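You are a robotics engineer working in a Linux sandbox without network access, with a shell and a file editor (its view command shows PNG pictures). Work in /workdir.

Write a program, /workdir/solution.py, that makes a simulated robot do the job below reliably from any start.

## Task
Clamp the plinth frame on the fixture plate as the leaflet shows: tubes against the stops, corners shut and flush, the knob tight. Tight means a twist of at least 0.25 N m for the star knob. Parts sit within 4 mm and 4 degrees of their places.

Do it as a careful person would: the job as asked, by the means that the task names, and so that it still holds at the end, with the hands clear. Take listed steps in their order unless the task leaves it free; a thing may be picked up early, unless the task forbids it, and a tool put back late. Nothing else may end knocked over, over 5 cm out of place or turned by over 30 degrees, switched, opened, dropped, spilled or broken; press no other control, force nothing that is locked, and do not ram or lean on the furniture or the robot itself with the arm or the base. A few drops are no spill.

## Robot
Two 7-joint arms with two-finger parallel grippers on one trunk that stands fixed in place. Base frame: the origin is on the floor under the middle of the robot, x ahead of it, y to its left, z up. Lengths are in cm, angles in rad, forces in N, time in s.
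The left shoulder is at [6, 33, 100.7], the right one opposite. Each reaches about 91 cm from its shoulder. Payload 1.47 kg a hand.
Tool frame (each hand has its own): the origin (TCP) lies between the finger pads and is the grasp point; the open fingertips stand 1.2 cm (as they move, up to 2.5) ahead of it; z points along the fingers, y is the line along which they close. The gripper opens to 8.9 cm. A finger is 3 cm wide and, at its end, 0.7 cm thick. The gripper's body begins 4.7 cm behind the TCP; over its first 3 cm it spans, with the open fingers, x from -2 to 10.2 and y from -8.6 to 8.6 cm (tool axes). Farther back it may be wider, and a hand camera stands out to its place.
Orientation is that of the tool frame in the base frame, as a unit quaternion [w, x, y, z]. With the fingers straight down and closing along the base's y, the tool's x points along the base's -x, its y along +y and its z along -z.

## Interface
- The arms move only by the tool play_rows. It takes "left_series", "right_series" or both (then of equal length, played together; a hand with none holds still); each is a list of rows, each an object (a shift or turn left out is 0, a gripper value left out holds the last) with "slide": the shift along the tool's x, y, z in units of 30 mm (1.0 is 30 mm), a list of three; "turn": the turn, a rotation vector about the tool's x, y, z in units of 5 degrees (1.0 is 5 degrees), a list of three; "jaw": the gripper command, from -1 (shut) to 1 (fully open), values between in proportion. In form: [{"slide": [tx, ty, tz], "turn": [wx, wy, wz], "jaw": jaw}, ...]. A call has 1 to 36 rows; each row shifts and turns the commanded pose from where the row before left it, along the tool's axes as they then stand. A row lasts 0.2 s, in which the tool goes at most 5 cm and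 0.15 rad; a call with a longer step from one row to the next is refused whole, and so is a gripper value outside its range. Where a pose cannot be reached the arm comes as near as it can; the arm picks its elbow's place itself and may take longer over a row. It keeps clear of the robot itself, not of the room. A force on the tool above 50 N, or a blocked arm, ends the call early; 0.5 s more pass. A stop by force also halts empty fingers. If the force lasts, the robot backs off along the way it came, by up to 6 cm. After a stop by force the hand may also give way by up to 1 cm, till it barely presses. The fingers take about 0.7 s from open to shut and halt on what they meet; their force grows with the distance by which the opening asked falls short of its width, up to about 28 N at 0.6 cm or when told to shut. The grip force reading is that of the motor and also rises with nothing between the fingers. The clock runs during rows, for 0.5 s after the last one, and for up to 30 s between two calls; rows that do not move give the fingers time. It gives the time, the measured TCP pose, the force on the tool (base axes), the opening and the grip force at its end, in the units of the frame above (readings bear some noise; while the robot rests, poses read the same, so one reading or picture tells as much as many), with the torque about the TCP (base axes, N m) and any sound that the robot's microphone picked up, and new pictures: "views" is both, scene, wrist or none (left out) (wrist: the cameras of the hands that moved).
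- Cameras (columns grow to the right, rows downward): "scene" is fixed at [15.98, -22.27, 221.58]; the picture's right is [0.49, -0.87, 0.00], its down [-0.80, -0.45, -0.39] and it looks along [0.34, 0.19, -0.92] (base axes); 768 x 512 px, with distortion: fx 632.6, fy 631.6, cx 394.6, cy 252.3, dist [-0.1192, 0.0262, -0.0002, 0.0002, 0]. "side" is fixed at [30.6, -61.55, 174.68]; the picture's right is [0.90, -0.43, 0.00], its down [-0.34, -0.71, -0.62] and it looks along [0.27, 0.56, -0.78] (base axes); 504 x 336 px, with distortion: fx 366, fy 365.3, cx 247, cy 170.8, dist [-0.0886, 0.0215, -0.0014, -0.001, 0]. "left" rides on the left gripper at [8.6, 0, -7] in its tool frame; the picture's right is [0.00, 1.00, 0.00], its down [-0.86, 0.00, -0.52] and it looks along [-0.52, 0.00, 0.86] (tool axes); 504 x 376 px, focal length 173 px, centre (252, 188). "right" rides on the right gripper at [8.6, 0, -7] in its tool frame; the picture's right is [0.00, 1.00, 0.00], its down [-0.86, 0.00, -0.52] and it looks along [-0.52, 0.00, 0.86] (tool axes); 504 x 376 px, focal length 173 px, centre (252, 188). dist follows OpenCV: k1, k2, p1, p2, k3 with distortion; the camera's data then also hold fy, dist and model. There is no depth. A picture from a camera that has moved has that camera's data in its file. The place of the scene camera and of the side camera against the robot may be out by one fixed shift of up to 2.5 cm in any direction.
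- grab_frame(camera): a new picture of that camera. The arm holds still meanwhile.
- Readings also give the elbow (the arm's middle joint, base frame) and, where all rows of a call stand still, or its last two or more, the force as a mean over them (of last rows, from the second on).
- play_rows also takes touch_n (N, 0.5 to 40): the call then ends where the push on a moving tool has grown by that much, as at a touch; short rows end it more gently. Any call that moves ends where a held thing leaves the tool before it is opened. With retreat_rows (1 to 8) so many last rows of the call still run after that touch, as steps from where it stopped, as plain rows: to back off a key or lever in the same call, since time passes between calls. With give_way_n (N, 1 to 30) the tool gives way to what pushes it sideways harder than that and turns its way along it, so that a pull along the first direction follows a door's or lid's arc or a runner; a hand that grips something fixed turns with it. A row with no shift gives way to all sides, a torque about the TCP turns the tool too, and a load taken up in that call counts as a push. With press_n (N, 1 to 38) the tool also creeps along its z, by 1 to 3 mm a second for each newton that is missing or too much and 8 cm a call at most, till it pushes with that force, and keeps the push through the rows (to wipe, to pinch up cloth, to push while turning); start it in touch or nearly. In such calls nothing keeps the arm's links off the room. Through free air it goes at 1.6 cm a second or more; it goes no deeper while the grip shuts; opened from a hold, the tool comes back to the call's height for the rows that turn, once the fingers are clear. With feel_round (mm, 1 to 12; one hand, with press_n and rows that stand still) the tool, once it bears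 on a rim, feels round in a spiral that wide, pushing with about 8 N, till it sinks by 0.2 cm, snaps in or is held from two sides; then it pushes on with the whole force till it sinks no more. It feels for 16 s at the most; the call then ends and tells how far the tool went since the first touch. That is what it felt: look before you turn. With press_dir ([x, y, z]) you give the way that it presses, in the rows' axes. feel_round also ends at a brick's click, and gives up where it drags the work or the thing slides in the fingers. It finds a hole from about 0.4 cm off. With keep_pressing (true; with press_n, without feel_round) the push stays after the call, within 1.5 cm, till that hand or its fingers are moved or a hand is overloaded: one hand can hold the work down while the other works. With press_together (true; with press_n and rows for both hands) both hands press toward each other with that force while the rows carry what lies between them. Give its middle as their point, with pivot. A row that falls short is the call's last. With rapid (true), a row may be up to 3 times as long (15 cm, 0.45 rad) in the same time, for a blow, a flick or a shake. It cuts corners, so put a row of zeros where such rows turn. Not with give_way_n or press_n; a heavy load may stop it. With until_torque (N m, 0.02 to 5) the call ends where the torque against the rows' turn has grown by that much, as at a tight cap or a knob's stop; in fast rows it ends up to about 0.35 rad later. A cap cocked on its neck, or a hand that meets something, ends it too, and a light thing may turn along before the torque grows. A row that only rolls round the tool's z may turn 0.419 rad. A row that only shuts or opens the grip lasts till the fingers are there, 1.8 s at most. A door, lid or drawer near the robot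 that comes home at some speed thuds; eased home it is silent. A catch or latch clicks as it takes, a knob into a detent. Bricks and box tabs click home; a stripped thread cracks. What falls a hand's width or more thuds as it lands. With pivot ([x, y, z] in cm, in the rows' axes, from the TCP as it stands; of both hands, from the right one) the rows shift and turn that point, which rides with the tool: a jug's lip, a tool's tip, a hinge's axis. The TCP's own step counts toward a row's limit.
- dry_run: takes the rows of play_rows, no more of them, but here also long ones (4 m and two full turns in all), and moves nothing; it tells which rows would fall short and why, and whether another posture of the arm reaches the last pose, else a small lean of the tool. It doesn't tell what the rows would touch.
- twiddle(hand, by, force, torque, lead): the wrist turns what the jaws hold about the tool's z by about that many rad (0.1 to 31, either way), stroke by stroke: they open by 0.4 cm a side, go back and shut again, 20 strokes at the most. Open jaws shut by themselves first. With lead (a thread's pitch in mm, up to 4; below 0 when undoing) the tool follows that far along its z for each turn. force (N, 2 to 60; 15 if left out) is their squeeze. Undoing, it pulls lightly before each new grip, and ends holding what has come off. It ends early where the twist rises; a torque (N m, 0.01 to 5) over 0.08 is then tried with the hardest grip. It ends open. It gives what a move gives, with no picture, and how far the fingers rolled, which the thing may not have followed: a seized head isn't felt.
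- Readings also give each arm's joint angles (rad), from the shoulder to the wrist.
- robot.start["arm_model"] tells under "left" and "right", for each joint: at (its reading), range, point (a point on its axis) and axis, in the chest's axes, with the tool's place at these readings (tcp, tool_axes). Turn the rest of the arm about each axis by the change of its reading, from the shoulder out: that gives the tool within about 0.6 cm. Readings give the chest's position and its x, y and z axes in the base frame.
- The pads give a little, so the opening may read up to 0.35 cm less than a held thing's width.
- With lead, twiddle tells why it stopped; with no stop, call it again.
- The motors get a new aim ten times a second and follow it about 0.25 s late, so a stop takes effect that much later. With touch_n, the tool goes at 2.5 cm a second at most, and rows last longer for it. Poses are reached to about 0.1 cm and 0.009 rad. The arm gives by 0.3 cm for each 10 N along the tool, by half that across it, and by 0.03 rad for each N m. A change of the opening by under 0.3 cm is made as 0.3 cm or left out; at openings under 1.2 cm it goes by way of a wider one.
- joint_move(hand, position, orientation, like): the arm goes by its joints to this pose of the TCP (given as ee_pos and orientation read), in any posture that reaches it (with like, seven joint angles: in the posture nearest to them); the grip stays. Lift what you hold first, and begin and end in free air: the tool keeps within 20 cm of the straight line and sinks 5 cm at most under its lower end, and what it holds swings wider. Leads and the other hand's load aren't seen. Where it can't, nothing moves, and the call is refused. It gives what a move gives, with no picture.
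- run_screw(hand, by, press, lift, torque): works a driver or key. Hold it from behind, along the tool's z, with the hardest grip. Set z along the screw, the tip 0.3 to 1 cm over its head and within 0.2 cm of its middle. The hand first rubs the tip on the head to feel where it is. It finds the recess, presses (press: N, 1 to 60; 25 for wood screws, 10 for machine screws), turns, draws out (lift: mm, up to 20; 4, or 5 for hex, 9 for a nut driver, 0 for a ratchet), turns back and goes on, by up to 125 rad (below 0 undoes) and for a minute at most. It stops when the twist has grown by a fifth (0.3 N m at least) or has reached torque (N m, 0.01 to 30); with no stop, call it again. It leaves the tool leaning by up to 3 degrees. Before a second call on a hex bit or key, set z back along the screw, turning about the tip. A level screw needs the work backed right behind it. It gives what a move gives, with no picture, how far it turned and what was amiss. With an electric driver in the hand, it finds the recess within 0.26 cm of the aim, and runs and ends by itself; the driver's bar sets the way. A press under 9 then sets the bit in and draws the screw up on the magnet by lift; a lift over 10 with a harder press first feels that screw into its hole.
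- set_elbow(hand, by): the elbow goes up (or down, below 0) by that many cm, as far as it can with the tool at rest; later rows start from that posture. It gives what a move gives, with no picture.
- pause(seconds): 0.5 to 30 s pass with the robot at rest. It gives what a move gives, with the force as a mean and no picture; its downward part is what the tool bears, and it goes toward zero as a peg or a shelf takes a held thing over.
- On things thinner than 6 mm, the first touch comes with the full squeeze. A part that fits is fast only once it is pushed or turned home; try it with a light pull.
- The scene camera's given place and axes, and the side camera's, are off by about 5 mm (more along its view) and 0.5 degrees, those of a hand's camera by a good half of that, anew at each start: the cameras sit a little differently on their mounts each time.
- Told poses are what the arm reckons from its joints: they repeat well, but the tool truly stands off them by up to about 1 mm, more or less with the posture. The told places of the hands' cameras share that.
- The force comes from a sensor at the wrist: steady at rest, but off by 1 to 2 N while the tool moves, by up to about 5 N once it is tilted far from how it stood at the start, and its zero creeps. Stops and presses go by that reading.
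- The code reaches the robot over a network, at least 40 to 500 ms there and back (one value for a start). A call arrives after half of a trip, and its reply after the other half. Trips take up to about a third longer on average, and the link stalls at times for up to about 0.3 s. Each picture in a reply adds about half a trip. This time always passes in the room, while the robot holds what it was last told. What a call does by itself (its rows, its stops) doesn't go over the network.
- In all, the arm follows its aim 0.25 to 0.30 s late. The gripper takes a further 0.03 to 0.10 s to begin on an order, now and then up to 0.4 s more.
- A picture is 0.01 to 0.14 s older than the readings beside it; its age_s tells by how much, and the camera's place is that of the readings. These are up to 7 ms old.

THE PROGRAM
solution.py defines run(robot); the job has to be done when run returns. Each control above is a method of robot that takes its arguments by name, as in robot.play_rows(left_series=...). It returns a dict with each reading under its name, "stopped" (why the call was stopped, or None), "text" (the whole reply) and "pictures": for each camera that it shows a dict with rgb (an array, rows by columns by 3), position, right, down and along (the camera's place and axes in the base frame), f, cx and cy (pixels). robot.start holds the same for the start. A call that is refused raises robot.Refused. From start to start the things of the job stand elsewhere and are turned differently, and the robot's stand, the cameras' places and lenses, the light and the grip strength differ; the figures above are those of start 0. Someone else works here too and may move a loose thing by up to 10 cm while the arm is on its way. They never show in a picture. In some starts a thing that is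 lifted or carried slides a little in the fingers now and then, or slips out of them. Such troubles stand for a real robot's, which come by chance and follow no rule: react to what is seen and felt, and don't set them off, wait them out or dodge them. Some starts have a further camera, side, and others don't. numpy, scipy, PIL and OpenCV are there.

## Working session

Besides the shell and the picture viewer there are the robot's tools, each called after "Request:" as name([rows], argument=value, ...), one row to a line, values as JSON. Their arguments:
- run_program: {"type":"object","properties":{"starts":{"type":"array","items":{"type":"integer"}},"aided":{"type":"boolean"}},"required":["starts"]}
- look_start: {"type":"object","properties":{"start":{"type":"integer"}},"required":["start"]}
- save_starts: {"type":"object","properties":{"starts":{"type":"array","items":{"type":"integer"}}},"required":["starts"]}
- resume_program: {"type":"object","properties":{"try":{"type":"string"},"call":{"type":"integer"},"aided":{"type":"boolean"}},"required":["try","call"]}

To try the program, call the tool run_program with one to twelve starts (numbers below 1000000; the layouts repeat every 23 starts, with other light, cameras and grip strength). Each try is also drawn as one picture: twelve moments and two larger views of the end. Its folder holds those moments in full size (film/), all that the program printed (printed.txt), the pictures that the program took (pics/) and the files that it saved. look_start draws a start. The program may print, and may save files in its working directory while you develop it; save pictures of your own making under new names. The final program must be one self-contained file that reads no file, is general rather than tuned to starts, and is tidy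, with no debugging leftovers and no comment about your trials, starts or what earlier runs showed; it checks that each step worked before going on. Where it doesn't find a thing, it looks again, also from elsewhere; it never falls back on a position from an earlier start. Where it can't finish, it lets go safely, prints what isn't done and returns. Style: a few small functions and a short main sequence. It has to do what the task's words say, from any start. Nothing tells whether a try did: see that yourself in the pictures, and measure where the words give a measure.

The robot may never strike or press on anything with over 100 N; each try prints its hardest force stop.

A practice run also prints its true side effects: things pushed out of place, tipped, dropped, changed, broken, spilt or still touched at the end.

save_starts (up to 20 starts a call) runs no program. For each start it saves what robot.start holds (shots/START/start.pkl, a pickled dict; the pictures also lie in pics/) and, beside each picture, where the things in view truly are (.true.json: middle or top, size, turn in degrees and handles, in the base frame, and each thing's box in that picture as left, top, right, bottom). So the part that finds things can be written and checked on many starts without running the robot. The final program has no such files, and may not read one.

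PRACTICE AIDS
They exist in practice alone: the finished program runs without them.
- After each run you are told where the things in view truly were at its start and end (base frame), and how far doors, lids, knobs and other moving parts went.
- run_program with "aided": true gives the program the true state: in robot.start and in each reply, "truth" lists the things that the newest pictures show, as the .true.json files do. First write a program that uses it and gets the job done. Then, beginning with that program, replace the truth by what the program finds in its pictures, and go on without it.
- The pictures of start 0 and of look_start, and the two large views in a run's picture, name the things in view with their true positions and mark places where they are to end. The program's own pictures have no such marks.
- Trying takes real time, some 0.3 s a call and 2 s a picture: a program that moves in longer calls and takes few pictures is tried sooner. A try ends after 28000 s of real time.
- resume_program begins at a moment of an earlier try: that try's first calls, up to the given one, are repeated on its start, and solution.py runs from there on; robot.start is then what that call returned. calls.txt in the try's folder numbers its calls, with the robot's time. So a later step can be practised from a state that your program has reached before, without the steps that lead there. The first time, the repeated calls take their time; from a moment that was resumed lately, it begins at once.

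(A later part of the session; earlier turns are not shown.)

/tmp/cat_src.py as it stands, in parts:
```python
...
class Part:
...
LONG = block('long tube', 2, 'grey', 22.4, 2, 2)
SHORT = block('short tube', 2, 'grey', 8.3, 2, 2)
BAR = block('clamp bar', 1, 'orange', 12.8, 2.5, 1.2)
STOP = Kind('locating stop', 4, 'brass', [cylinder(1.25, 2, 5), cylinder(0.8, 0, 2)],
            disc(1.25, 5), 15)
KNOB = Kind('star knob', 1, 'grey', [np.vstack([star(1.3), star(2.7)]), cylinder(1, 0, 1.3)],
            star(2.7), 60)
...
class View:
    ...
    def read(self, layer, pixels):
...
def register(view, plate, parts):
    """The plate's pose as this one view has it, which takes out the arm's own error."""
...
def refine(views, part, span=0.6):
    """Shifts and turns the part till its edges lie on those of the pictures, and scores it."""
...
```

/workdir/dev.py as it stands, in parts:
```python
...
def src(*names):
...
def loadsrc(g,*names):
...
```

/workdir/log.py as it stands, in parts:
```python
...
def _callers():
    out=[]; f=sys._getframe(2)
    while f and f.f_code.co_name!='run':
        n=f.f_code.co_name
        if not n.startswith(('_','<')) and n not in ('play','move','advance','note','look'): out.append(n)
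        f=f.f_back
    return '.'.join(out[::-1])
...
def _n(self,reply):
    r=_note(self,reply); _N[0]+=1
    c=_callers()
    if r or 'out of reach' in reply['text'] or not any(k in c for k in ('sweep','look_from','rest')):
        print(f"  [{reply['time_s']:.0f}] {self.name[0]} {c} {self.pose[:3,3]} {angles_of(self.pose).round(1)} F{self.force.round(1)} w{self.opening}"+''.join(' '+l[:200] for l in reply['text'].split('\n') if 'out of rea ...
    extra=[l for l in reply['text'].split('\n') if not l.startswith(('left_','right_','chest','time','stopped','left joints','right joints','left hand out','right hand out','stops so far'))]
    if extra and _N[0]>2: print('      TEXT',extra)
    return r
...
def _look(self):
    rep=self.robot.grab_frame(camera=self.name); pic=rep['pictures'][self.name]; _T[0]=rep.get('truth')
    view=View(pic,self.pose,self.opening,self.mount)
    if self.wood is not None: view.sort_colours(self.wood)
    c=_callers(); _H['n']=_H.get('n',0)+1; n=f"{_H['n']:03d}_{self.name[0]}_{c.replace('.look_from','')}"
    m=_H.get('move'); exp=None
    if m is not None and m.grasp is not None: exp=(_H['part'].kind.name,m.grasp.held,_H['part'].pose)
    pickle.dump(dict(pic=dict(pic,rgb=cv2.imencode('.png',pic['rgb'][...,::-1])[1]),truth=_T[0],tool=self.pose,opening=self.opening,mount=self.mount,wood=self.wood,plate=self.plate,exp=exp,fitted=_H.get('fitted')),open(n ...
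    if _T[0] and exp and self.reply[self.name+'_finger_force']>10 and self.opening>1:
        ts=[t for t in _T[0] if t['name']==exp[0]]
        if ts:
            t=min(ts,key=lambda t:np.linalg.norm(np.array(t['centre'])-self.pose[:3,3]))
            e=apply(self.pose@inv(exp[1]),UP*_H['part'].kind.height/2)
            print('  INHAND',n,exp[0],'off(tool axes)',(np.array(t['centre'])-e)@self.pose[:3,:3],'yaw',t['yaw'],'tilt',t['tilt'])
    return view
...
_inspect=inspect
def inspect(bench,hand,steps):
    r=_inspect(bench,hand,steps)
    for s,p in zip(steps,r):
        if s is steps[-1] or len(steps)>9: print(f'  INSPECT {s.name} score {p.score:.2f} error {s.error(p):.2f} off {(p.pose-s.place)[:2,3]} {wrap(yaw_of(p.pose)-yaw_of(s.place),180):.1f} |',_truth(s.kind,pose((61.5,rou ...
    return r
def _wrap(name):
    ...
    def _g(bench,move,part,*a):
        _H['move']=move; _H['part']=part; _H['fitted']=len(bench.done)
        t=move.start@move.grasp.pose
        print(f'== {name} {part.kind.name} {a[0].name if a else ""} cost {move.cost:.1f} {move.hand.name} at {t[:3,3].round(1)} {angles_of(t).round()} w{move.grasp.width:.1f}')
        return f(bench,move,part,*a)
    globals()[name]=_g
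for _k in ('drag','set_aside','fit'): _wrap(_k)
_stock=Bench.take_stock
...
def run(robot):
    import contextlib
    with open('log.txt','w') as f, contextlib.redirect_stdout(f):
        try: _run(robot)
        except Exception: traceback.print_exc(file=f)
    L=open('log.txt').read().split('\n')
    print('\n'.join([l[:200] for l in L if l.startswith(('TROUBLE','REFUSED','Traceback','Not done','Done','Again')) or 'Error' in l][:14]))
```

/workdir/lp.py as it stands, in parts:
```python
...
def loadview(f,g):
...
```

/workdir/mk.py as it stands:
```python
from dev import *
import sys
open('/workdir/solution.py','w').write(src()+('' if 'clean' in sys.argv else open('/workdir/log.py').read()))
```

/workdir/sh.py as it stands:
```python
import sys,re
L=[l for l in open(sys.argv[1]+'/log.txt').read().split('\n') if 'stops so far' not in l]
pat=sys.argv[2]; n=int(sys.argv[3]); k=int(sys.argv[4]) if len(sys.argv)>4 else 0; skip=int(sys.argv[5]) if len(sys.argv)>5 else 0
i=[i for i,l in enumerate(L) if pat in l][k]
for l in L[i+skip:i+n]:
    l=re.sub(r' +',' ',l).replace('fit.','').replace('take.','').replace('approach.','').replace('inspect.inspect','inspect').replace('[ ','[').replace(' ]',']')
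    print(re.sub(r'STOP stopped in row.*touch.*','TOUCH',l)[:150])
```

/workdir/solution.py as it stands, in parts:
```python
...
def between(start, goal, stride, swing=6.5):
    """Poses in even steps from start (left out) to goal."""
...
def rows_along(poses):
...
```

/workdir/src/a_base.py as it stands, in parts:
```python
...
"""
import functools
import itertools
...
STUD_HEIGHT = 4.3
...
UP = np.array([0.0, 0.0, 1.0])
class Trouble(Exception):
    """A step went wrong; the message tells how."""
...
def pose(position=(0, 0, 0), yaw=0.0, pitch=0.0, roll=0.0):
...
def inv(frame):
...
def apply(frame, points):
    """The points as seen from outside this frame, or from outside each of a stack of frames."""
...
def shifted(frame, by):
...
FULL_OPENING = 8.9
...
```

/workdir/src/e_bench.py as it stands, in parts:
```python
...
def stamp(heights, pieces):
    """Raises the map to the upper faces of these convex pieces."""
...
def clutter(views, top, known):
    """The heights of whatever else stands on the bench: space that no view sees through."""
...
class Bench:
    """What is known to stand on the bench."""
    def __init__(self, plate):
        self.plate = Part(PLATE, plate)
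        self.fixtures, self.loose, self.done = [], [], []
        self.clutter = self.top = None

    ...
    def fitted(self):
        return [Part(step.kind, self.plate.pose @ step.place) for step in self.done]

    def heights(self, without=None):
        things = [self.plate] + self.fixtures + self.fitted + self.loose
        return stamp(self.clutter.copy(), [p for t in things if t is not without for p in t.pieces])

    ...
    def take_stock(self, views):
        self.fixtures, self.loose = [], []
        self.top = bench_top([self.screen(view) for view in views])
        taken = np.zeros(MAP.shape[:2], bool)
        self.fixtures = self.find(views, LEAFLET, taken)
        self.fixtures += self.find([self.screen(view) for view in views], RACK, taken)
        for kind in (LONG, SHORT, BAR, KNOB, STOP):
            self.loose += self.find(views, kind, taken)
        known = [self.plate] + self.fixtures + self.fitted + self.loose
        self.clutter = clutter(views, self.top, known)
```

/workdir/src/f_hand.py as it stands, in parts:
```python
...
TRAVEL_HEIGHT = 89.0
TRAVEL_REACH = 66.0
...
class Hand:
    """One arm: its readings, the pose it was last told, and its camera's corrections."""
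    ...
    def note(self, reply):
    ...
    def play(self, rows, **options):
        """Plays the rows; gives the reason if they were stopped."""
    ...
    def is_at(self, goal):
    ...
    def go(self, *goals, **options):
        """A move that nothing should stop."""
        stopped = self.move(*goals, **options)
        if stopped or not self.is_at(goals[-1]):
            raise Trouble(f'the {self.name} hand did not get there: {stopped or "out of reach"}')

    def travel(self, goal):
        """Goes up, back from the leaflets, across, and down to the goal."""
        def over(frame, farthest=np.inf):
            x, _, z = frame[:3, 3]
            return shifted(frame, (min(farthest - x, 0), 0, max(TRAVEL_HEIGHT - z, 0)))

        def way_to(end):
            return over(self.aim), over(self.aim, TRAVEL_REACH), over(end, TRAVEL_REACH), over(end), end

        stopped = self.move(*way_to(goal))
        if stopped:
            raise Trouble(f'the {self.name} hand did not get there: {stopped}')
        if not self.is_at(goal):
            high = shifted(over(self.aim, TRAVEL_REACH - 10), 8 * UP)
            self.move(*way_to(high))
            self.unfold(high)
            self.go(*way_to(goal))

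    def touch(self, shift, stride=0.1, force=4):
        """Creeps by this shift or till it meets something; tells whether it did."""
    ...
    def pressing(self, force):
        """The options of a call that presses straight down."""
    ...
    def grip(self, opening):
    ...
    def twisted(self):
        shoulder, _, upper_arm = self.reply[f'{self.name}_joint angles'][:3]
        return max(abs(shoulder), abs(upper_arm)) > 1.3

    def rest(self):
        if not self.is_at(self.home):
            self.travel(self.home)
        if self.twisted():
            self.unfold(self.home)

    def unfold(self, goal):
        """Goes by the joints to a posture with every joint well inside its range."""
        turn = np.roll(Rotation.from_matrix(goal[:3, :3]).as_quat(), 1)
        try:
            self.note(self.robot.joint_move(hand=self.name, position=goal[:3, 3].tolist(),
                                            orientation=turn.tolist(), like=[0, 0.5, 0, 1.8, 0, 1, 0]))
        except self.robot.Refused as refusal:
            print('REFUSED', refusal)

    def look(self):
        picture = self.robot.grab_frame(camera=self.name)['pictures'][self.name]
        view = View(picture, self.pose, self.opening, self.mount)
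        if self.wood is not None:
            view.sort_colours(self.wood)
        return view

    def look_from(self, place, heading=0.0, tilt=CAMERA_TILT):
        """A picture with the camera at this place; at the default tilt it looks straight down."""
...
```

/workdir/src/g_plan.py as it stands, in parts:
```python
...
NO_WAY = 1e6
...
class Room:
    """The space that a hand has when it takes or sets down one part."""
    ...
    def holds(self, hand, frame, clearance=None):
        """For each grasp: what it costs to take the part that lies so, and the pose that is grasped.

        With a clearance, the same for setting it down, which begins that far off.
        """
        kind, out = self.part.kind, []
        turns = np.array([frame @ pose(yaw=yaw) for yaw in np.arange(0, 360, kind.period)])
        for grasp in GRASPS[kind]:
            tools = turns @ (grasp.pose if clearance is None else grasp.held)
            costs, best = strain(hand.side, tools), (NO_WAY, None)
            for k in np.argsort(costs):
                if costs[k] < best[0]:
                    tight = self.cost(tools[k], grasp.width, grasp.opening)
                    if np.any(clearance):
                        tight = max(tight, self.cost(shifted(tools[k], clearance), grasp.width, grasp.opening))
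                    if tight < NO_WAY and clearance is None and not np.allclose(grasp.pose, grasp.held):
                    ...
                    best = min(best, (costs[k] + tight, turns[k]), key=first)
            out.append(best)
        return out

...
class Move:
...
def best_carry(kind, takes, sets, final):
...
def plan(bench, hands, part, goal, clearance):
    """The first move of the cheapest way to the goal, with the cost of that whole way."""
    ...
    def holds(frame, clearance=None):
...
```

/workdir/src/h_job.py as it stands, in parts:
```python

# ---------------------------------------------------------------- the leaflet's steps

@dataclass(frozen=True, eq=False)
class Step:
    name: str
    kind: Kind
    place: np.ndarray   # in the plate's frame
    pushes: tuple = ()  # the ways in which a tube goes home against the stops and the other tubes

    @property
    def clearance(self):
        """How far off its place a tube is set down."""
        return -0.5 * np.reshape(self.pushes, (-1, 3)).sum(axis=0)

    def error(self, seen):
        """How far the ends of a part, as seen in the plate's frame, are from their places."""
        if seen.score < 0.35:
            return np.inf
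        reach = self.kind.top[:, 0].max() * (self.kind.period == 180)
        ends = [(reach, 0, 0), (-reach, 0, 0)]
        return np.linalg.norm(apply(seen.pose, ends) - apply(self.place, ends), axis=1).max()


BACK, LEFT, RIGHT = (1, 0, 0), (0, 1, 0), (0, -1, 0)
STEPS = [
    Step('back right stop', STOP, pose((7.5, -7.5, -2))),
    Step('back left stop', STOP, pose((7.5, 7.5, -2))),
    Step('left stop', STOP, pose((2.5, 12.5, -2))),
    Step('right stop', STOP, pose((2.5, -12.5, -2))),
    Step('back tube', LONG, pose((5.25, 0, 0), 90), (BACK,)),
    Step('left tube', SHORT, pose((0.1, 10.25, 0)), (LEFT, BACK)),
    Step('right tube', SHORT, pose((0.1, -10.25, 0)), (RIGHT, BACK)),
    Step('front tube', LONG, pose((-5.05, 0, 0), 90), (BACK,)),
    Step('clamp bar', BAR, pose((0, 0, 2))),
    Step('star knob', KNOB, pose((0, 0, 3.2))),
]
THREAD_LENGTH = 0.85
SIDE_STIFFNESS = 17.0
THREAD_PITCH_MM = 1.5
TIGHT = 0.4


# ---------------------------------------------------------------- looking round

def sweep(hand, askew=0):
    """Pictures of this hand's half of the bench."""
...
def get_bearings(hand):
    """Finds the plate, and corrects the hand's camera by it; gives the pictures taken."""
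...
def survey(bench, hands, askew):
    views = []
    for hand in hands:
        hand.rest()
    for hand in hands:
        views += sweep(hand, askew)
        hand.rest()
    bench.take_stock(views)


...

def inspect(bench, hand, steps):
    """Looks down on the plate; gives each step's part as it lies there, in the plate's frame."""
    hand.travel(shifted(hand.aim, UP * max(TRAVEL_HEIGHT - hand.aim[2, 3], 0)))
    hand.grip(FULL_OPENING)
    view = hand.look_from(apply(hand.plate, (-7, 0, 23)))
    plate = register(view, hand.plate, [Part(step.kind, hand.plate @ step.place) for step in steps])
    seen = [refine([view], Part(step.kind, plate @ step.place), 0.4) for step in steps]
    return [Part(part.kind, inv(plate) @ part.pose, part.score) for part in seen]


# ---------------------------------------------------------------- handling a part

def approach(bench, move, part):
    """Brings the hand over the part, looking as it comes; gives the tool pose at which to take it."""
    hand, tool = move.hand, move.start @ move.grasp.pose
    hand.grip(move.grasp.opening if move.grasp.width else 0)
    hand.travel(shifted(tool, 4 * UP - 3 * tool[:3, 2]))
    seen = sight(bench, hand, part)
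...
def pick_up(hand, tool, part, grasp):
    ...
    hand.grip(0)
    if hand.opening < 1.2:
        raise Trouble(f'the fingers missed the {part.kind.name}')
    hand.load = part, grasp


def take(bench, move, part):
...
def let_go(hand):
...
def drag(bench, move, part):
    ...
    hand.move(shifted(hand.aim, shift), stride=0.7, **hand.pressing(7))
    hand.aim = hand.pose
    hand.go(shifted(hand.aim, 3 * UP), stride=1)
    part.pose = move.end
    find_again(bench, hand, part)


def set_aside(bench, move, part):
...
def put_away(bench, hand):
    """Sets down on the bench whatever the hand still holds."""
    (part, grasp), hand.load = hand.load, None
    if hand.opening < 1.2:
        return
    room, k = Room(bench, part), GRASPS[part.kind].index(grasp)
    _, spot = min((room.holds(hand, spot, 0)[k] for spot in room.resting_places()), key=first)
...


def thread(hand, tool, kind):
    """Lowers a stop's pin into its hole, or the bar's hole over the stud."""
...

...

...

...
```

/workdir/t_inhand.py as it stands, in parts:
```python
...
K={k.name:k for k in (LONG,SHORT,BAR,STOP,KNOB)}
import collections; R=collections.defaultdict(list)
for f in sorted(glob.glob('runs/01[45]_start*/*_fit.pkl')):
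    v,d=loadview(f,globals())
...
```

View /workdir/v/m.png

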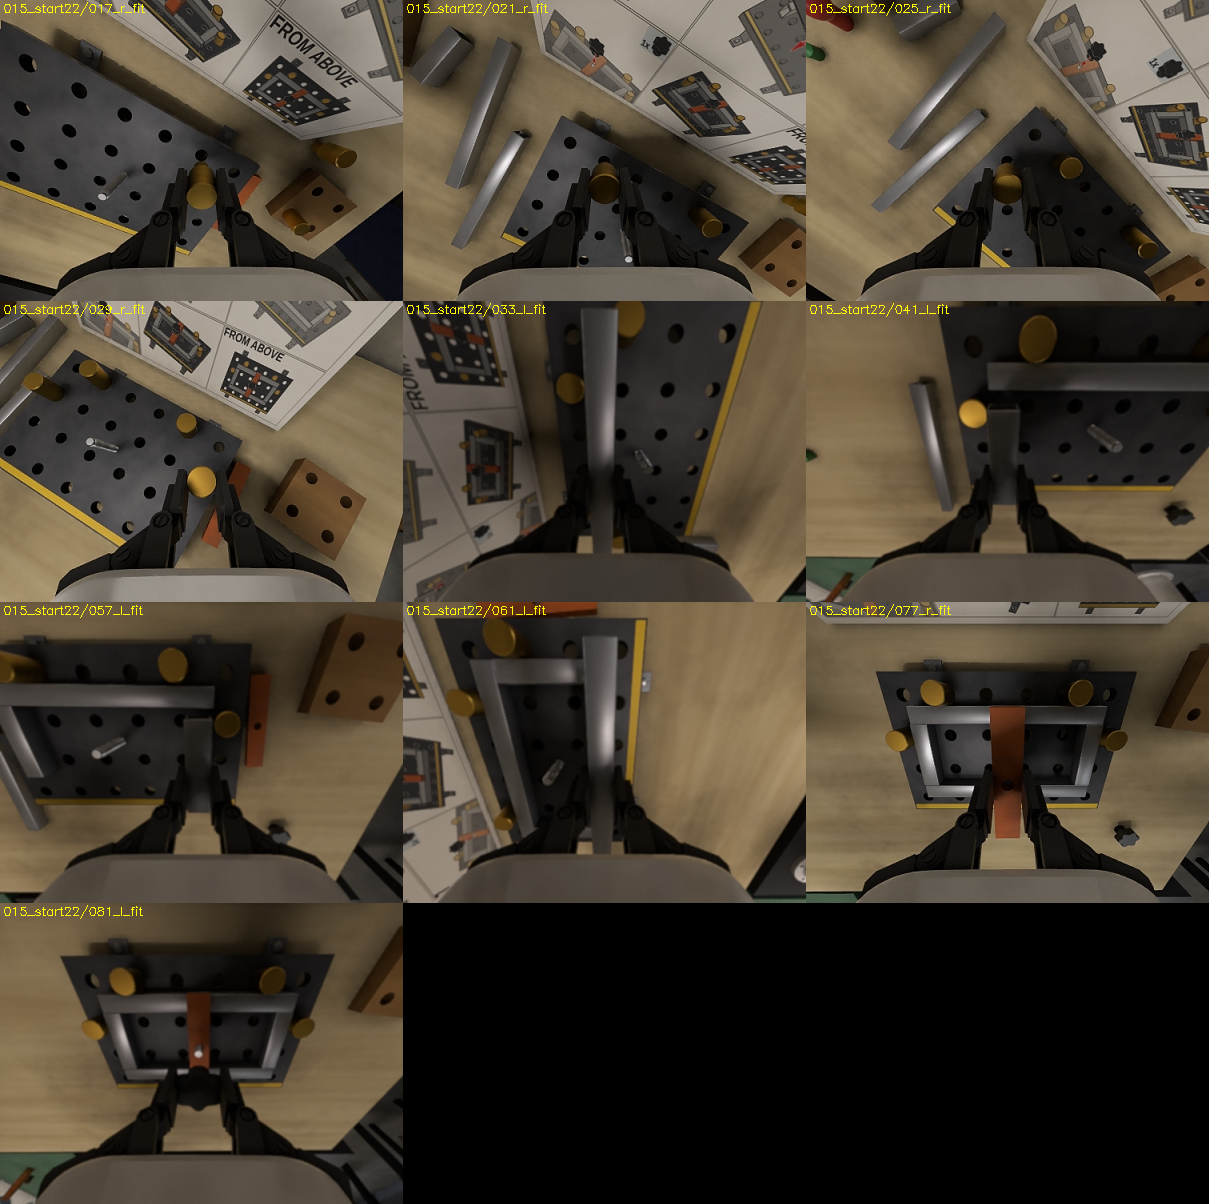

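```bash
cd /workdir && grep -h -B3 -A3 "first touch" runs/015_start17/log.txt | sed 's/  */ /g' | cut -c1-140 | head -16; for d in runs/014_start3 runs/014_start7 runs/014_start15 runs/015_start4 runs/015_start22; do grep -h "INSPECT" $d/log.txt | tail -6 | sed 's/  */ /g; s/INSPECT //; s/score//; s/tilt 0//' | cut -c1-100; echo; done | tail -21
```

```text
 [146] r fit.thread.go [68.23 13.09 84.01] [30. 20. 0.3] F[-0.4 0.6 -1. ] w2.47
 [148] r fit.thread.touch [68.27 13.12 83.14] [29.9 19.9 0.3] F[ 0. 0.6 -1.2] w2.47 STOP stopped in row 8 (right hand): touch's lin
 [157] r fit.thread [68.39 13.19 81.39] [30.4 19.7 0.2] F[-0.3 0.1 -0.1] w2.47 STOP stopped in row 3 (right hand): it sank and bears again, 
 TEXT ['the right tool went since the first touch: [0.09, 0.05, -0.02]']
 [158] r fit.let_go.grip [68.39 13.19 81.4 ] [30.4 19.7 0.2] F[-0.1 0.2 0.5] w3.72
 [160] r fit.let_go.go [68.41 13.18 86.4 ] [30.4 19.7 0.2] F[-0.1 0.6 -0.5] w3.72
 [161] r fit.inspect.inspect.travel [68.36 13.18 88.93] [30.4 19.7 0.2] F[-0.1 0.5 -0.1] w3.72
--
 [185] r fit.thread.go [63.48 17.93 83.89] [44.8 20. -0. ] F[-0.1 0.1 -1. ] w2.47
 [187] r fit.thread.touch [63.43 17.97 83.06] [44.7 19.9 0. ] F[-0.5 0.1 -1.3] w2.47 STOP stopped in row 7 (right hand): touch's lin
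 [194] r fit.thread [63.31 17.88 81.25] [44.9 22.7 -0.1] F[-0.4 -0.2 0.5] w2.47 STOP stopped in row 3 (right hand): it sank and bears again,
 TEXT ['the right tool went since the first touch: [-0.11, -0.1, -0.05]']
 [196] r fit.let_go.grip [63.31 17.9 81.26] [44.9 22.7 -0.1] F[-0.1 0.1 0.3] w3.72
 [197] r fit.let_go.go [63.27 17.86 86.23] [44.9 22.7 -0.1] F[0.1 0.6 0.1] w3.72
 [199] r fit.inspect.inspect.travel [63.35 17.9 88.95] [44.9 22.7 -0.1] F[0. 0.4 0.4] w3.72
--
 back tube  0.78 off [-0.03 0.1 ] 0.2 | err [-0.08 0.1 0. ] 0.2 
 left tube  0.86 off [0.12 0.02] 0.0 | err [ 0.12 -0.03 0. ] 0.0 
 right tube  0.93 off [ 0.02 -0.02] 0.9 | err [0.02 0.03 0. ] -0.1 
 front tube  0.80 off [-0.03 0.12] 0.0 | err [0.02 0.02 0. ] 0.0 
 clamp bar  0.51 off [-0.05 0.08] 0.3 | err [ 0.05 -0.02 0. ] 0.3 
 star knob  0.92 off [-0.03 0.02] -13.6 | err [-0.03 0.02 0.05] -0.6 

 back tube  0.77 error 0.09 off [-0.03 0.03] -0.3 | err [-0.08 0.03 0. ] -0.3 
 left tube  0.92 error 0.03 off [0. 0.02] -0.2 | err [ 0. -0.03 0. ] -0.2 
 right tube  0.86 error 0.07 off [-0.07 -0.02] 0.0 | err [-0.07 0.03 0. ] 0.0 
 front tube  0.81 error 0.04 off [-0.02 0.02] -0.1 | err [-0.07 0.02 0. ] -0.1 
 clamp bar  0.50 error 0.10 off [ 0.03 -0.05] -0.4 | err [-0.07 -0.05 0. ] -0.4 
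 star knob  0.88 error 0.05 off [-0.05 -0.02] -25.5 | err [-0.05 -0.02 0.05] -0.5 

 back tube  0.78 error 0.04 off [-0.02 -0.03] 0.0 | err [-0.07 -0.03 0. ] 0.0 
 left tube  0.89 error 0.04 off [-0.03 0. ] -0.2 | err [-0.03 -0.05 0. ] -0.2 
 right tube  0.89 error 0.07 off [-0.03 -0.05] -0.2 | err [-0.03 0. 0. ] -0.2 
 front tube  0.80 error 0.04 off [-0.02 -0.02] -0.1 | err [-0.07 -0.02 0. ] -0.1 
 clamp bar  0.50 error 0.10 off [ 0.02 -0.07] 0.3 | err [-0.08 0.03 0. ] 0.3 
 star knob  0.84 error 0.08 off [-0.08 -0.02] 18.2 | err [-0.08 -0.02 0.05] 0.2 
```

```bash
cd /workdir && cp -r src src_v1 && python3 - <<'E'
import re
p='src/f_hand.py'; s=open(p).read()
s=s.replace('''        stopped = self.move(*goals, **options)
        if stopped or not self.is_at(goals[-1]):
            raise Trouble(f'the {self.name} hand did not get there: {stopped or "out of reach"}')
''','''        stopped = self.move(*goals, **options)
        if not stopped and not self.is_at(goals[-1]):
            stopped = self.move(goals[-1], stride=0.5, touch_n=6)
        if stopped or not self.is_at(goals[-1]):
            raise Trouble(f'the {self.name} hand did not get there: {stopped or "out of reach"}')
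''')
s=s.replace('''        stopped = self.move(*way_to(goal))
        if stopped:
            raise Trouble(f'the {self.name} hand did not get there: {stopped}')
        if not self.is_at(goal):
            high = shifted(over(self.aim, TRAVEL_REACH - 10), 8 * UP)
            self.move(*way_to(high))
            self.unfold(high)
            self.go(*way_to(goal))
''','''        stopped = self.move(*way_to(goal))
        if stopped:
            raise Trouble(f'the {self.name} hand did not get there: {stopped}')
        if not self.is_at(goal):
            if 'out of reach' in self.reply['text']:
                self.move(*way_to(self.home))
                self.unfold()
            self.go(*way_to(goal))
''')
s=s.replace('''        shoulder, _, upper_arm = self.reply[f'{self.name}_joint angles'][:3]
        return max(abs(shoulder), abs(upper_arm)) > 1.3
''','''        shoulder, _, upper_arm, _, forearm = np.abs(self.reply[f'{self.name}_joint angles'][:5])
        return max(shoulder, upper_arm) > 1.3 or forearm > 1.6
''')
s=s.replace("            self.unfold(self.home)\n\n    def unfold","            self.unfold()\n\n    def unfold")
s=s[:s.index('    def unfold')]+'''    def unfold(self):
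        """Goes home by the joints, into a posture with every joint well inside its range."""
        for x, y, z in self.home[:3, 3] + [(0, 0, 0), (0, 0, 8), (-8, 0, 15)]:
            with contextlib.suppress(self.robot.Refused):
                self.note(self.robot.joint_move(hand=self.name, position=[x, y, z], orientation=[0, 1, 0, 0],
                                                like=[0, 0.5, 0, 1.8, 0, 1, 0]))
                return

'''+s[s.index('    def look(self)'):]
open(p,'w').write(s)
p='src/a_base.py'; s=open(p).read(); s=s.replace('import functools','import contextlib\nimport functools'); open(p,'w').write(s)
p='src/e_bench.py'; s=open(p).read()
s=s.replace('''        self.fixtures, self.loose, self.done = [], [], []
''','''        self.fixtures, self.loose = [], []
        self.placed = {}  # for each step that is done or nearly, its part as seen in the plate's frame
        self.tight = False
        self.mended, self.failed = collections.Counter(), collections.Counter()
''').replace("[Part(step.kind, self.plate.pose @ step.place) for step in self.done]","[Part(part.kind, self.plate.pose @ part.pose) for part in self.placed.values()]")
s=s.replace('''        things = [self.plate] + self.fixtures + self.fitted + self.loose
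        return stamp(self.clutter.copy(), [p for t in things if t is not without for p in t.pieces])''','''        things = [thing for thing in [self.plate] + self.fixtures + self.fitted + self.loose
                  if without is None or not np.array_equal(thing.pose, without.pose)]
        return stamp(self.clutter.copy(), [piece for thing in things for piece in thing.pieces])''')
open(p,'w').write(s)
p='src/a_base.py'; s=open(p).read(); s=s.replace('import contextlib','import collections\nimport contextlib'); open(p,'w').write(s)

p='src/h_job.py'; s=open(p).read()
head='''

# ---------------------------------------------------------------- the leaflet's steps

@dataclass(frozen=True, eq=False)
class Step:
    name: str
    kind: Kind
    place: np.ndarray             # in the plate's frame
    push: tuple = (0, 0, 0)       # the way in which a tube goes home against the stops
    clearance: tuple = (0, 0, 0)  # how far off its place a tube is first set down

    def error(self, seen):
        """How far the ends of a part, as seen in the plate's frame, are from their places."""
        reach = self.kind.top[:, 0].max() * (self.kind.period == 180)
        ends = [(reach, 0, 0), (-reach, 0, 0)]
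        return np.linalg.norm(apply(seen.pose, ends) - apply(self.place, ends), axis=1).max()


# A short tube pushed against the back tube would lever that round its stop. So the short
# tubes are laid a hair short, and the front tube shuts all four corners in one push.
STEPS = [
    Step('back right stop', STOP, pose((7.5, -7.5, -2))),
    Step('back left stop', STOP, pose((7.5, 7.5, -2))),
    Step('left stop', STOP, pose((2.5, 12.5, -2))),
    Step('right stop', STOP, pose((2.5, -12.5, -2))),
    Step('back tube', LONG, pose((5.25, 0, 0), 90), (1, 0, 0), (-0.6, 0, 0)),
    Step('left tube', SHORT, pose((0, 10.25, 0)), (0, 1, 0), (-0.5, -0.5, 0)),
    Step('right tube', SHORT, pose((0, -10.25, 0)), (0, -1, 0), (-0.5, 0.5, 0)),
    Step('front tube', LONG, pose((-5.05, 0, 0), 90), (1, 0, 0), (-0.8, 0, 0)),
    Step('clamp bar', BAR, pose((0, 0, 2))),
    Step('star knob', KNOB, pose((0, 0, 3.2))),
]
NEARLY_THERE = 1.3
THREAD_LENGTH = 0.85
THREAD_PITCH_MM = 1.5
SIDE_STIFFNESS = 17.0
TIGHT = 0.4
MOST_TROUBLES = 14
MOST_MOVES = 30


'''
s=head+s[s.index('# ---------------------------------------------------------------- looking round'):]
s=s.replace('''    for hand in hands:
        views += sweep(hand, askew)
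        hand.rest()
    bench.take_stock(views)
''','''    for hand in hands:
        views += sweep(hand, askew)
        if hand is hands[0]:
            inspect(bench, hand, STEPS[:len(bench.placed) + 1])
        hand.rest()
    bench.take_stock(views)
''')
s=s[:s.index('def inspect')]+'''def inspect(bench, hand, steps):
    """Looks down on the plate and notes how far these steps are done; tells whether all nearly are."""
    hand.travel(shifted(hand.aim, UP * max(TRAVEL_HEIGHT - hand.aim[2, 3], 0)))
    hand.grip(FULL_OPENING)
    view = hand.look_from(apply(hand.plate, (-7, 0, 23)))
    plate = register(view, hand.plate, [Part(step.kind, hand.plate @ step.place) for step in steps])
    known, bench.placed = bench.placed, {}
    for step in steps:
        seen = refine([view], Part(step.kind, plate @ step.place), 0.6)
        seen.pose = inv(plate) @ seen.pose
        if seen.score < (0.35 if step in known else 0.5) or step.error(seen) > NEARLY_THERE:
            return False
        bench.placed[step] = seen
    return True


'''+s[s.index('# ---------------------------------------------------------------- handling a part'):]
s=s.replace('''    hand.aim = hand.pose
    hand.go(shifted(hand.aim, 3 * UP), stride=1)''','''    hand.go(shifted(hand.pose, 3 * UP), stride=1)''')
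s=s[:s.index('def thread')]+'''# ---------------------------------------------------------------- putting a part in its place

def thread(hand, step, tool):
    """Lowers a stop's pin into its hole, or the bar's hole over the stud."""
    depth = 2 if step.kind is STOP else STUD_HEIGHT - 2

    def height():
        return hand.pose[2, 3] - tool[2, 3]

    hand.touch(-(height() + 0.3) * UP, 0.2, 6)
    if height() > depth - 0.7:
        hand.play([{}] * 3, feel_round=5, **hand.pressing(12))
    if depth - 0.7 >= height() > 0.3:
        hand.play([{}] * 6, give_way_n=2, **hand.pressing(8))
    if height() > 0.8:
        raise Trouble(f'the {step.name} did not go home')


def push_home(hand, step, tool):
    """Slides a tube against what stops it, leaving no strain in the grip."""
    way, free = hand.plate[:3, :3] @ step.push, hand.force
    sideways = step.kind is SHORT
    hand.touch(way * (way @ (tool - hand.aim)[:3, 3] + (0.25 if sideways else 0.45)), 0.05)
    if sideways:
        hand.go(shifted(hand.aim, -way * max((free - hand.force) @ way - 0.5, 0) / SIDE_STIFFNESS))


def lay_tube(hand, step, tool):
    hand.touch((tool[2, 3] - hand.aim[2, 3] - 0.6) * UP, 0.15)
    if hand.pose[2, 3] > tool[2, 3] + 0.8:
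        raise Trouble(f'the {step.name} came down on something')
    push_home(hand, step, tool)


def tighten(bench, hand, tool):
    hand.touch((tool[2, 3] - hand.aim[2, 3]) * UP, 0.1, 5)
    start = hand.pose[2, 3]
    if start > tool[2, 3] + THREAD_LENGTH + 0.7:
        raise Trouble('the knob did not find the stud')
    hand.load = None
    for _ in range(5):
        stopped = hand.note(hand.robot.twiddle(hand=hand.name, by=15, force=15, torque=TIGHT,
                                               lead=THREAD_PITCH_MM))
        if stopped:
            break
    down = hand.pose[2, 3] < max(start - THREAD_LENGTH / 2, tool[2, 3] + 0.3)
    bench.tight = down and 'torque asked for' in (stopped or '')
    hand.go(shifted(hand.aim, 10 * UP))
    hand.unfold()


def fit(bench, move, part, step):
    hand = move.hand
    tool = hand.plate @ inv(bench.plate.pose) @ move.end @ move.grasp.held
    over = shifted(tool, hand.plate[:3, :3] @ step.clearance)
    take(bench, move, part)
    hand.travel(shifted(over, 5 * UP))
    hand.go(shifted(over, 3.1 * UP), stride=1)
    if step.kind is KNOB:
        tighten(bench, hand, tool)
    else:
        (lay_tube if any(step.push) else thread)(hand, step, tool)
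        let_go(hand)


def mend(bench, move, part, step):
    """Takes hold of a part that is nearly in its place, and slides or turns it the rest of the way."""
    hand = move.hand
    tool = hand.plate @ inv(bench.plate.pose) @ move.end @ move.grasp.held
    there = shifted(tool, (move.start - move.end)[:3, 3])
    bench.mended[step] += 1
    hand.grip(move.grasp.opening)
    hand.travel(shifted(there, 3.5 * UP))
    pick_up(hand, there, part, move.grasp)
    if step.kind is KNOB:
        return tighten(bench, hand, tool)
    way = hand.plate[:3, :3] @ step.push
    shift = (tool - there)[:3, 3]
    hand.touch(shift - way * (way @ shift + 0.15 * (step.kind is SHORT)), 0.05, 2.5)
    (push_home if any(step.push) else thread)(hand, step, tool)
    let_go(hand)


# ---------------------------------------------------------------- the job

def amiss(bench):
    """The first step whose part is on the plate but not quite right, if there is one."""
    for step, seen in bench.placed.items():
        fresh = any(step.push) and step is STEPS[len(bench.placed) - 1]
        tolerance = min((0.12 if fresh else 0.24) + 0.03 * bench.mended[step], 0.33)
        if step.error(seen) > tolerance or (step.kind is KNOB and not bench.tight):
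            return step
    return None


def choose(bench, hands):
    """The next move, with the part and the step that it is for."""
    step = amiss(bench)
    if step:
        part = Part(step.kind, bench.plate.pose @ bench.placed[step].pose)
        return plan_mend(bench, hands, part, bench.plate.pose @ step.place), part, step
    step = STEPS[len(bench.placed)]
    options = [(plan(bench, hands, part, bench.plate.pose @ step.place, step.clearance), part, step)
               for part in bench.loose if part.kind is step.kind]
    if not options:
        raise Trouble(f'no {step.kind.name} was found')
    return min(options, key=lambda option: option[0].cost)


def advance(bench, hands):
    """Makes one move toward the job's end."""
    move, part, step = choose(bench, hands)
    if move.cost >= NO_WAY:
        raise Trouble(f'the {part.kind.name} cannot be reached')
    for hand in hands:
        if hand is not move.hand or hand.twisted():
            hand.rest()
    bench.failed[move.hand, move.grasp] += 1
    if not move.grasp.width:
        drag(bench, move, part)
    elif not move.final:
        set_aside(bench, move, part)
    else:
        steps = STEPS[:max(len(bench.placed), STEPS.index(step) + 1)]
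        (mend if step in bench.placed else fit)(bench, move, part, step)
        if not inspect(bench, move.hand, steps):
            raise Trouble(f'the {STEPS[len(bench.placed)].name} is not in its place')
    bench.failed[move.hand, move.grasp] -= 1


def finished(bench):
    return len(bench.placed) == len(STEPS) and not amiss(bench)


def work(bench, hands):
    for troubles in range(MOST_TROUBLES):
        try:
            if troubles:
                for hand in hands:
                    put_away(bench, hand)
                survey(bench, hands, (0, 25, -25)[troubles % 3])
            for _ in range(MOST_MOVES):
                if finished(bench):
                    return
                advance(bench, hands)
        except Trouble as trouble:
            print('TROUBLE', trouble)


def run(robot):
    hands = [Hand(robot, 'left'), Hand(robot, 'right')]
    for hand in hands:
        hand.unfold()
    views = [view for hand in hands for view in get_bearings(hand)]
    bench = Bench(hands[0].plate)
    bench.take_stock(views)
    work(bench, hands)
    for hand in hands:
        hand.rest()
    print('Done' if finished(bench) else 'Not done')
'''
s=s.replace('''    (part, grasp), hand.load = hand.load, None
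    if hand.opening < 1.2:
        return
''','''    if not hand.load or hand.opening < 1.0:
        hand.load = None
        return
    part, grasp = hand.load
''')
s=s.replace("    if hand.opening < 1.2:\n        raise Trouble(f'the fingers missed","    if hand.opening < 1.0:\n        raise Trouble(f'the fingers missed")
open(p,'w').write(s)
p='src/g_plan.py'; s=open(p).read()
s=s.replace("            out.append(best)\n","            out.append((best[0] + self.bench.failed[hand, grasp], best[1]))\n")
s+='''

def plan_mend(bench, hands, part, goal):
    """The move that slides a part from nearly its place to the goal."""
    room, start = Room(bench, part), shifted(goal, (part.pose - goal)[:3, 3])
    takes = {hand: room.holds(hand, start) for hand in hands}
    move = best_carry(part.kind, takes, takes, True)
    if move.cost < NO_WAY:
        move.end = shifted(move.start, (goal - start)[:3, 3])
    return move
'''
open(p,'w').write(s)
E
python3 - <<'E'
import numpy as np
from scipy.spatial.transform import Rotation
print(np.roll(Rotation.from_euler('ZYX',[0,0,180],degrees=True).as_quat(),1).round(2))
E
cat > t_empty.py <<'E'
from lp import *
loadsrc(globals())
import collections; R=collections.defaultdict(list); E=collections.defaultdict(list)
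for f in sorted(glob.glob('runs/014_start*/*inspect.pkl')+glob.glob('runs/015_start[42]*/*inspect.pkl')+glob.glob('runs/015_start13/*inspect.pkl')):
    v,d=loadview(f,globals()); n=d['fitted']
    if n is None: continue
    plate=register(v,d['plate'],[Part(s.kind,d['plate']@s.place) for s in STEPS[:n+1]])
    for k,s in enumerate(STEPS[:n+2]):
        p=refine([v],Part(s.kind,plate@s.place),0.6); p.pose=inv(plate)@p.pose
        (E if k==n+1 else R)[s.name,k==n].append((p.score,s.error(p)))
for s in STEPS:
    o=s.name
    for nm,r in (('new',R[s.name,True]),('old',R[s.name,False])):
        if r: r=np.array(r); o+=f' | {nm} min score {r[:,0].min():.2f} max err {r[:,1].max():.2f} p90 {np.percentile(r[:,1],90):.2f}'
    if E[s.name,False]: o+=' | empty max %.2f'%np.array(E[s.name,False])[:,0].max()
    print(o)
E
export OMP_NUM_THREADS=1 OPENBLAS_NUM_THREADS=1; python3 t_empty.py
```

```text
[0. 1. 0. 0.]
back right stop | new min score 0.86 max err 0.17 p90 0.15 | old min score 0.54 max err 0.16 p90 0.15
back left stop | new min score 0.66 max err 0.13 p90 0.12 | old min score 0.57 max err 0.17 p90 0.13 | empty max 0.00
left stop | new min score 0.74 max err 0.12 p90 0.11 | old min score 0.59 max err 0.17 p90 0.13 | empty max 0.00
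right stop | new min score 0.74 max err 0.13 p90 0.12 | old min score 0.60 max err 0.14 p90 0.13 | empty max 0.00
back tube | new min score 0.92 max err 0.18 p90 0.17 | old min score 0.76 max err 0.35 p90 0.19 | empty max 0.43
left tube | new min score 0.86 max err 0.22 p90 0.20 | old min score 0.87 max err 0.23 p90 0.20 | empty max 0.40
right tube | new min score 0.81 max err 0.23 p90 0.15 | old min score 0.82 max err 0.23 p90 0.17 | empty max 0.46
front tube | new min score 0.95 max err 0.14 p90 0.13 | old min score 0.80 max err 0.12 p90 0.12 | empty max 0.53
clamp bar | new min score 0.93 max err 0.12 p90 0.12 | old min score 0.50 max err 0.16 p90 0.15 | empty max 0.00
star knob | new min score 0.85 max err 0.08 p90 0.07 | empty max 0.12
```

```bash
cd /workdir && python3 - <<'E'
p='src/h_job.py'; s=open(p).read()
s=s.replace("    known, bench.placed = bench.placed, {}\n","    bench.placed = {}\n").replace("(0.35 if step in known else 0.5)","(0.62 if any(step.push) else 0.35)")
s=s.replace("min((0.12 if fresh else 0.24) + 0.03 * bench.mended[step], 0.33)","min((0.12 if fresh else 0.25) + 0.03 * bench.mended[step], 0.38)")
open(p,'w').write(s)
p='log.py'; s=open(p).read()
s=s.replace("len(bench.done)","len(bench.placed)").replace("('drag','set_aside','fit')","('drag','set_aside','fit','mend')")
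s=s.replace("""    for s,p in zip(steps,r):
        if s is steps[-1] or len(steps)>9:""","""    for s,p in bench.placed.items():
        if s is steps[-1] or s.error(p)>0.24:""")
s=s.replace("""truth=_T[0],tool""","""placed=_H.get('placed'),truth=_T[0],tool""").replace("    r=_inspect(bench,hand,steps)\n","    r=_inspect(bench,hand,steps); _H['placed']=len(bench.placed)\n")
s=s.replace("""r[:130].replace('the force on the tool changed by as much as was asked; the commanded pose now lies on the row','touch').split('; the commanded')[0]""","""('touch' if 'changed by as much as was asked' in r else r.split('hand): ')[-1].split('; the commanded')[0][:110])""")
s=s.replace("'play','move','advance','note','look'","'play','move','advance','note','look','work'")
open(p,'w').write(s)
open('mk.py','w').write('''from dev import *
import sys
open('/workdir/solution.py','w').write(src()+('' if 'clean' in sys.argv else open('/workdir/log.py').read())+''.join(open(f'/workdir/{a}').read() for a in sys.argv[1:] if a.endswith('.py')))
''')
open('drops.py','w').write('''

# ================= development: collects scenes with dropped parts
import random
def _drop(bench,move,part,step,rng):
    hand=move.hand
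    tool=move.end@move.grasp.held
    take(bench,move,part)
    def over(frame,farthest=np.inf):
        x,_,z=frame[:3,3]; return shifted(frame,(min(farthest-x,0),0,max(TRAVEL_HEIGHT-z,0)))
    end=shifted(tool,5*UP); poses=[hand.aim]
    for g in (over(hand.aim),over(hand.aim,TRAVEL_REACH),over(end,TRAVEL_REACH),over(end),end): poses+=between(poses[-1],g,3.5)
    rows=rows_along(poses); k=rng.randrange(2,len(rows)); rows=rows[:k+3]
    rows[k]['jaw']=float(2*(hand.opening+1.5)/FULL_OPENING-1)
    hand.play(rows+[{}]*5); hand.load=None
    print('DROPPED',part.kind.name,poses[k][:3,3])
def work(bench,hands):
    rng=random.Random(float(bench.plate.pose[0,3])); seen=[]; upto=rng.choice([0,2,3,4,5,6,7,8,9,9]); n=0
    for it in range(30):
        try:
            if len(bench.placed)<upto and it<upto+6 and not n:
                advance(bench,hands); continue
            opts=[]
            for part in bench.loose:
                step=rng.choice([s for s in STEPS if s.kind is part.kind and s not in bench.placed])
                opts.append((rng.random()+seen.count(part.kind)*0.5,part,step))
            for _,part,step in sorted(opts,key=first):
                move=plan(bench,hands,part,bench.plate.pose@step.place,step.clearance)
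                if move.final: break
            else: return
            for hand in hands:
                if hand is not move.hand or hand.twisted(): hand.rest()
            _H['move']=None; _drop(bench,move,part,step,rng); seen.append(part.kind); n+=1
            if n%2==0:
                print('SURVEY',_H['n']+1); survey(bench,hands,(0,25,-25)[n//2%3])
            if n==8: return
        except Trouble as t:
            print('TROUBLE',t)
            for hand in hands: put_away(bench,hand)
            print('SURVEY',_H['n']+1); survey(bench,hands,0)
    if n%2: print('SURVEY',_H['n']+1); survey(bench,hands,0)
''')
E
python3 mk.py drops.py && python3 -c "import ast;ast.parse(open('/workdir/solution.py').read())"
```

```text
(no output)
```

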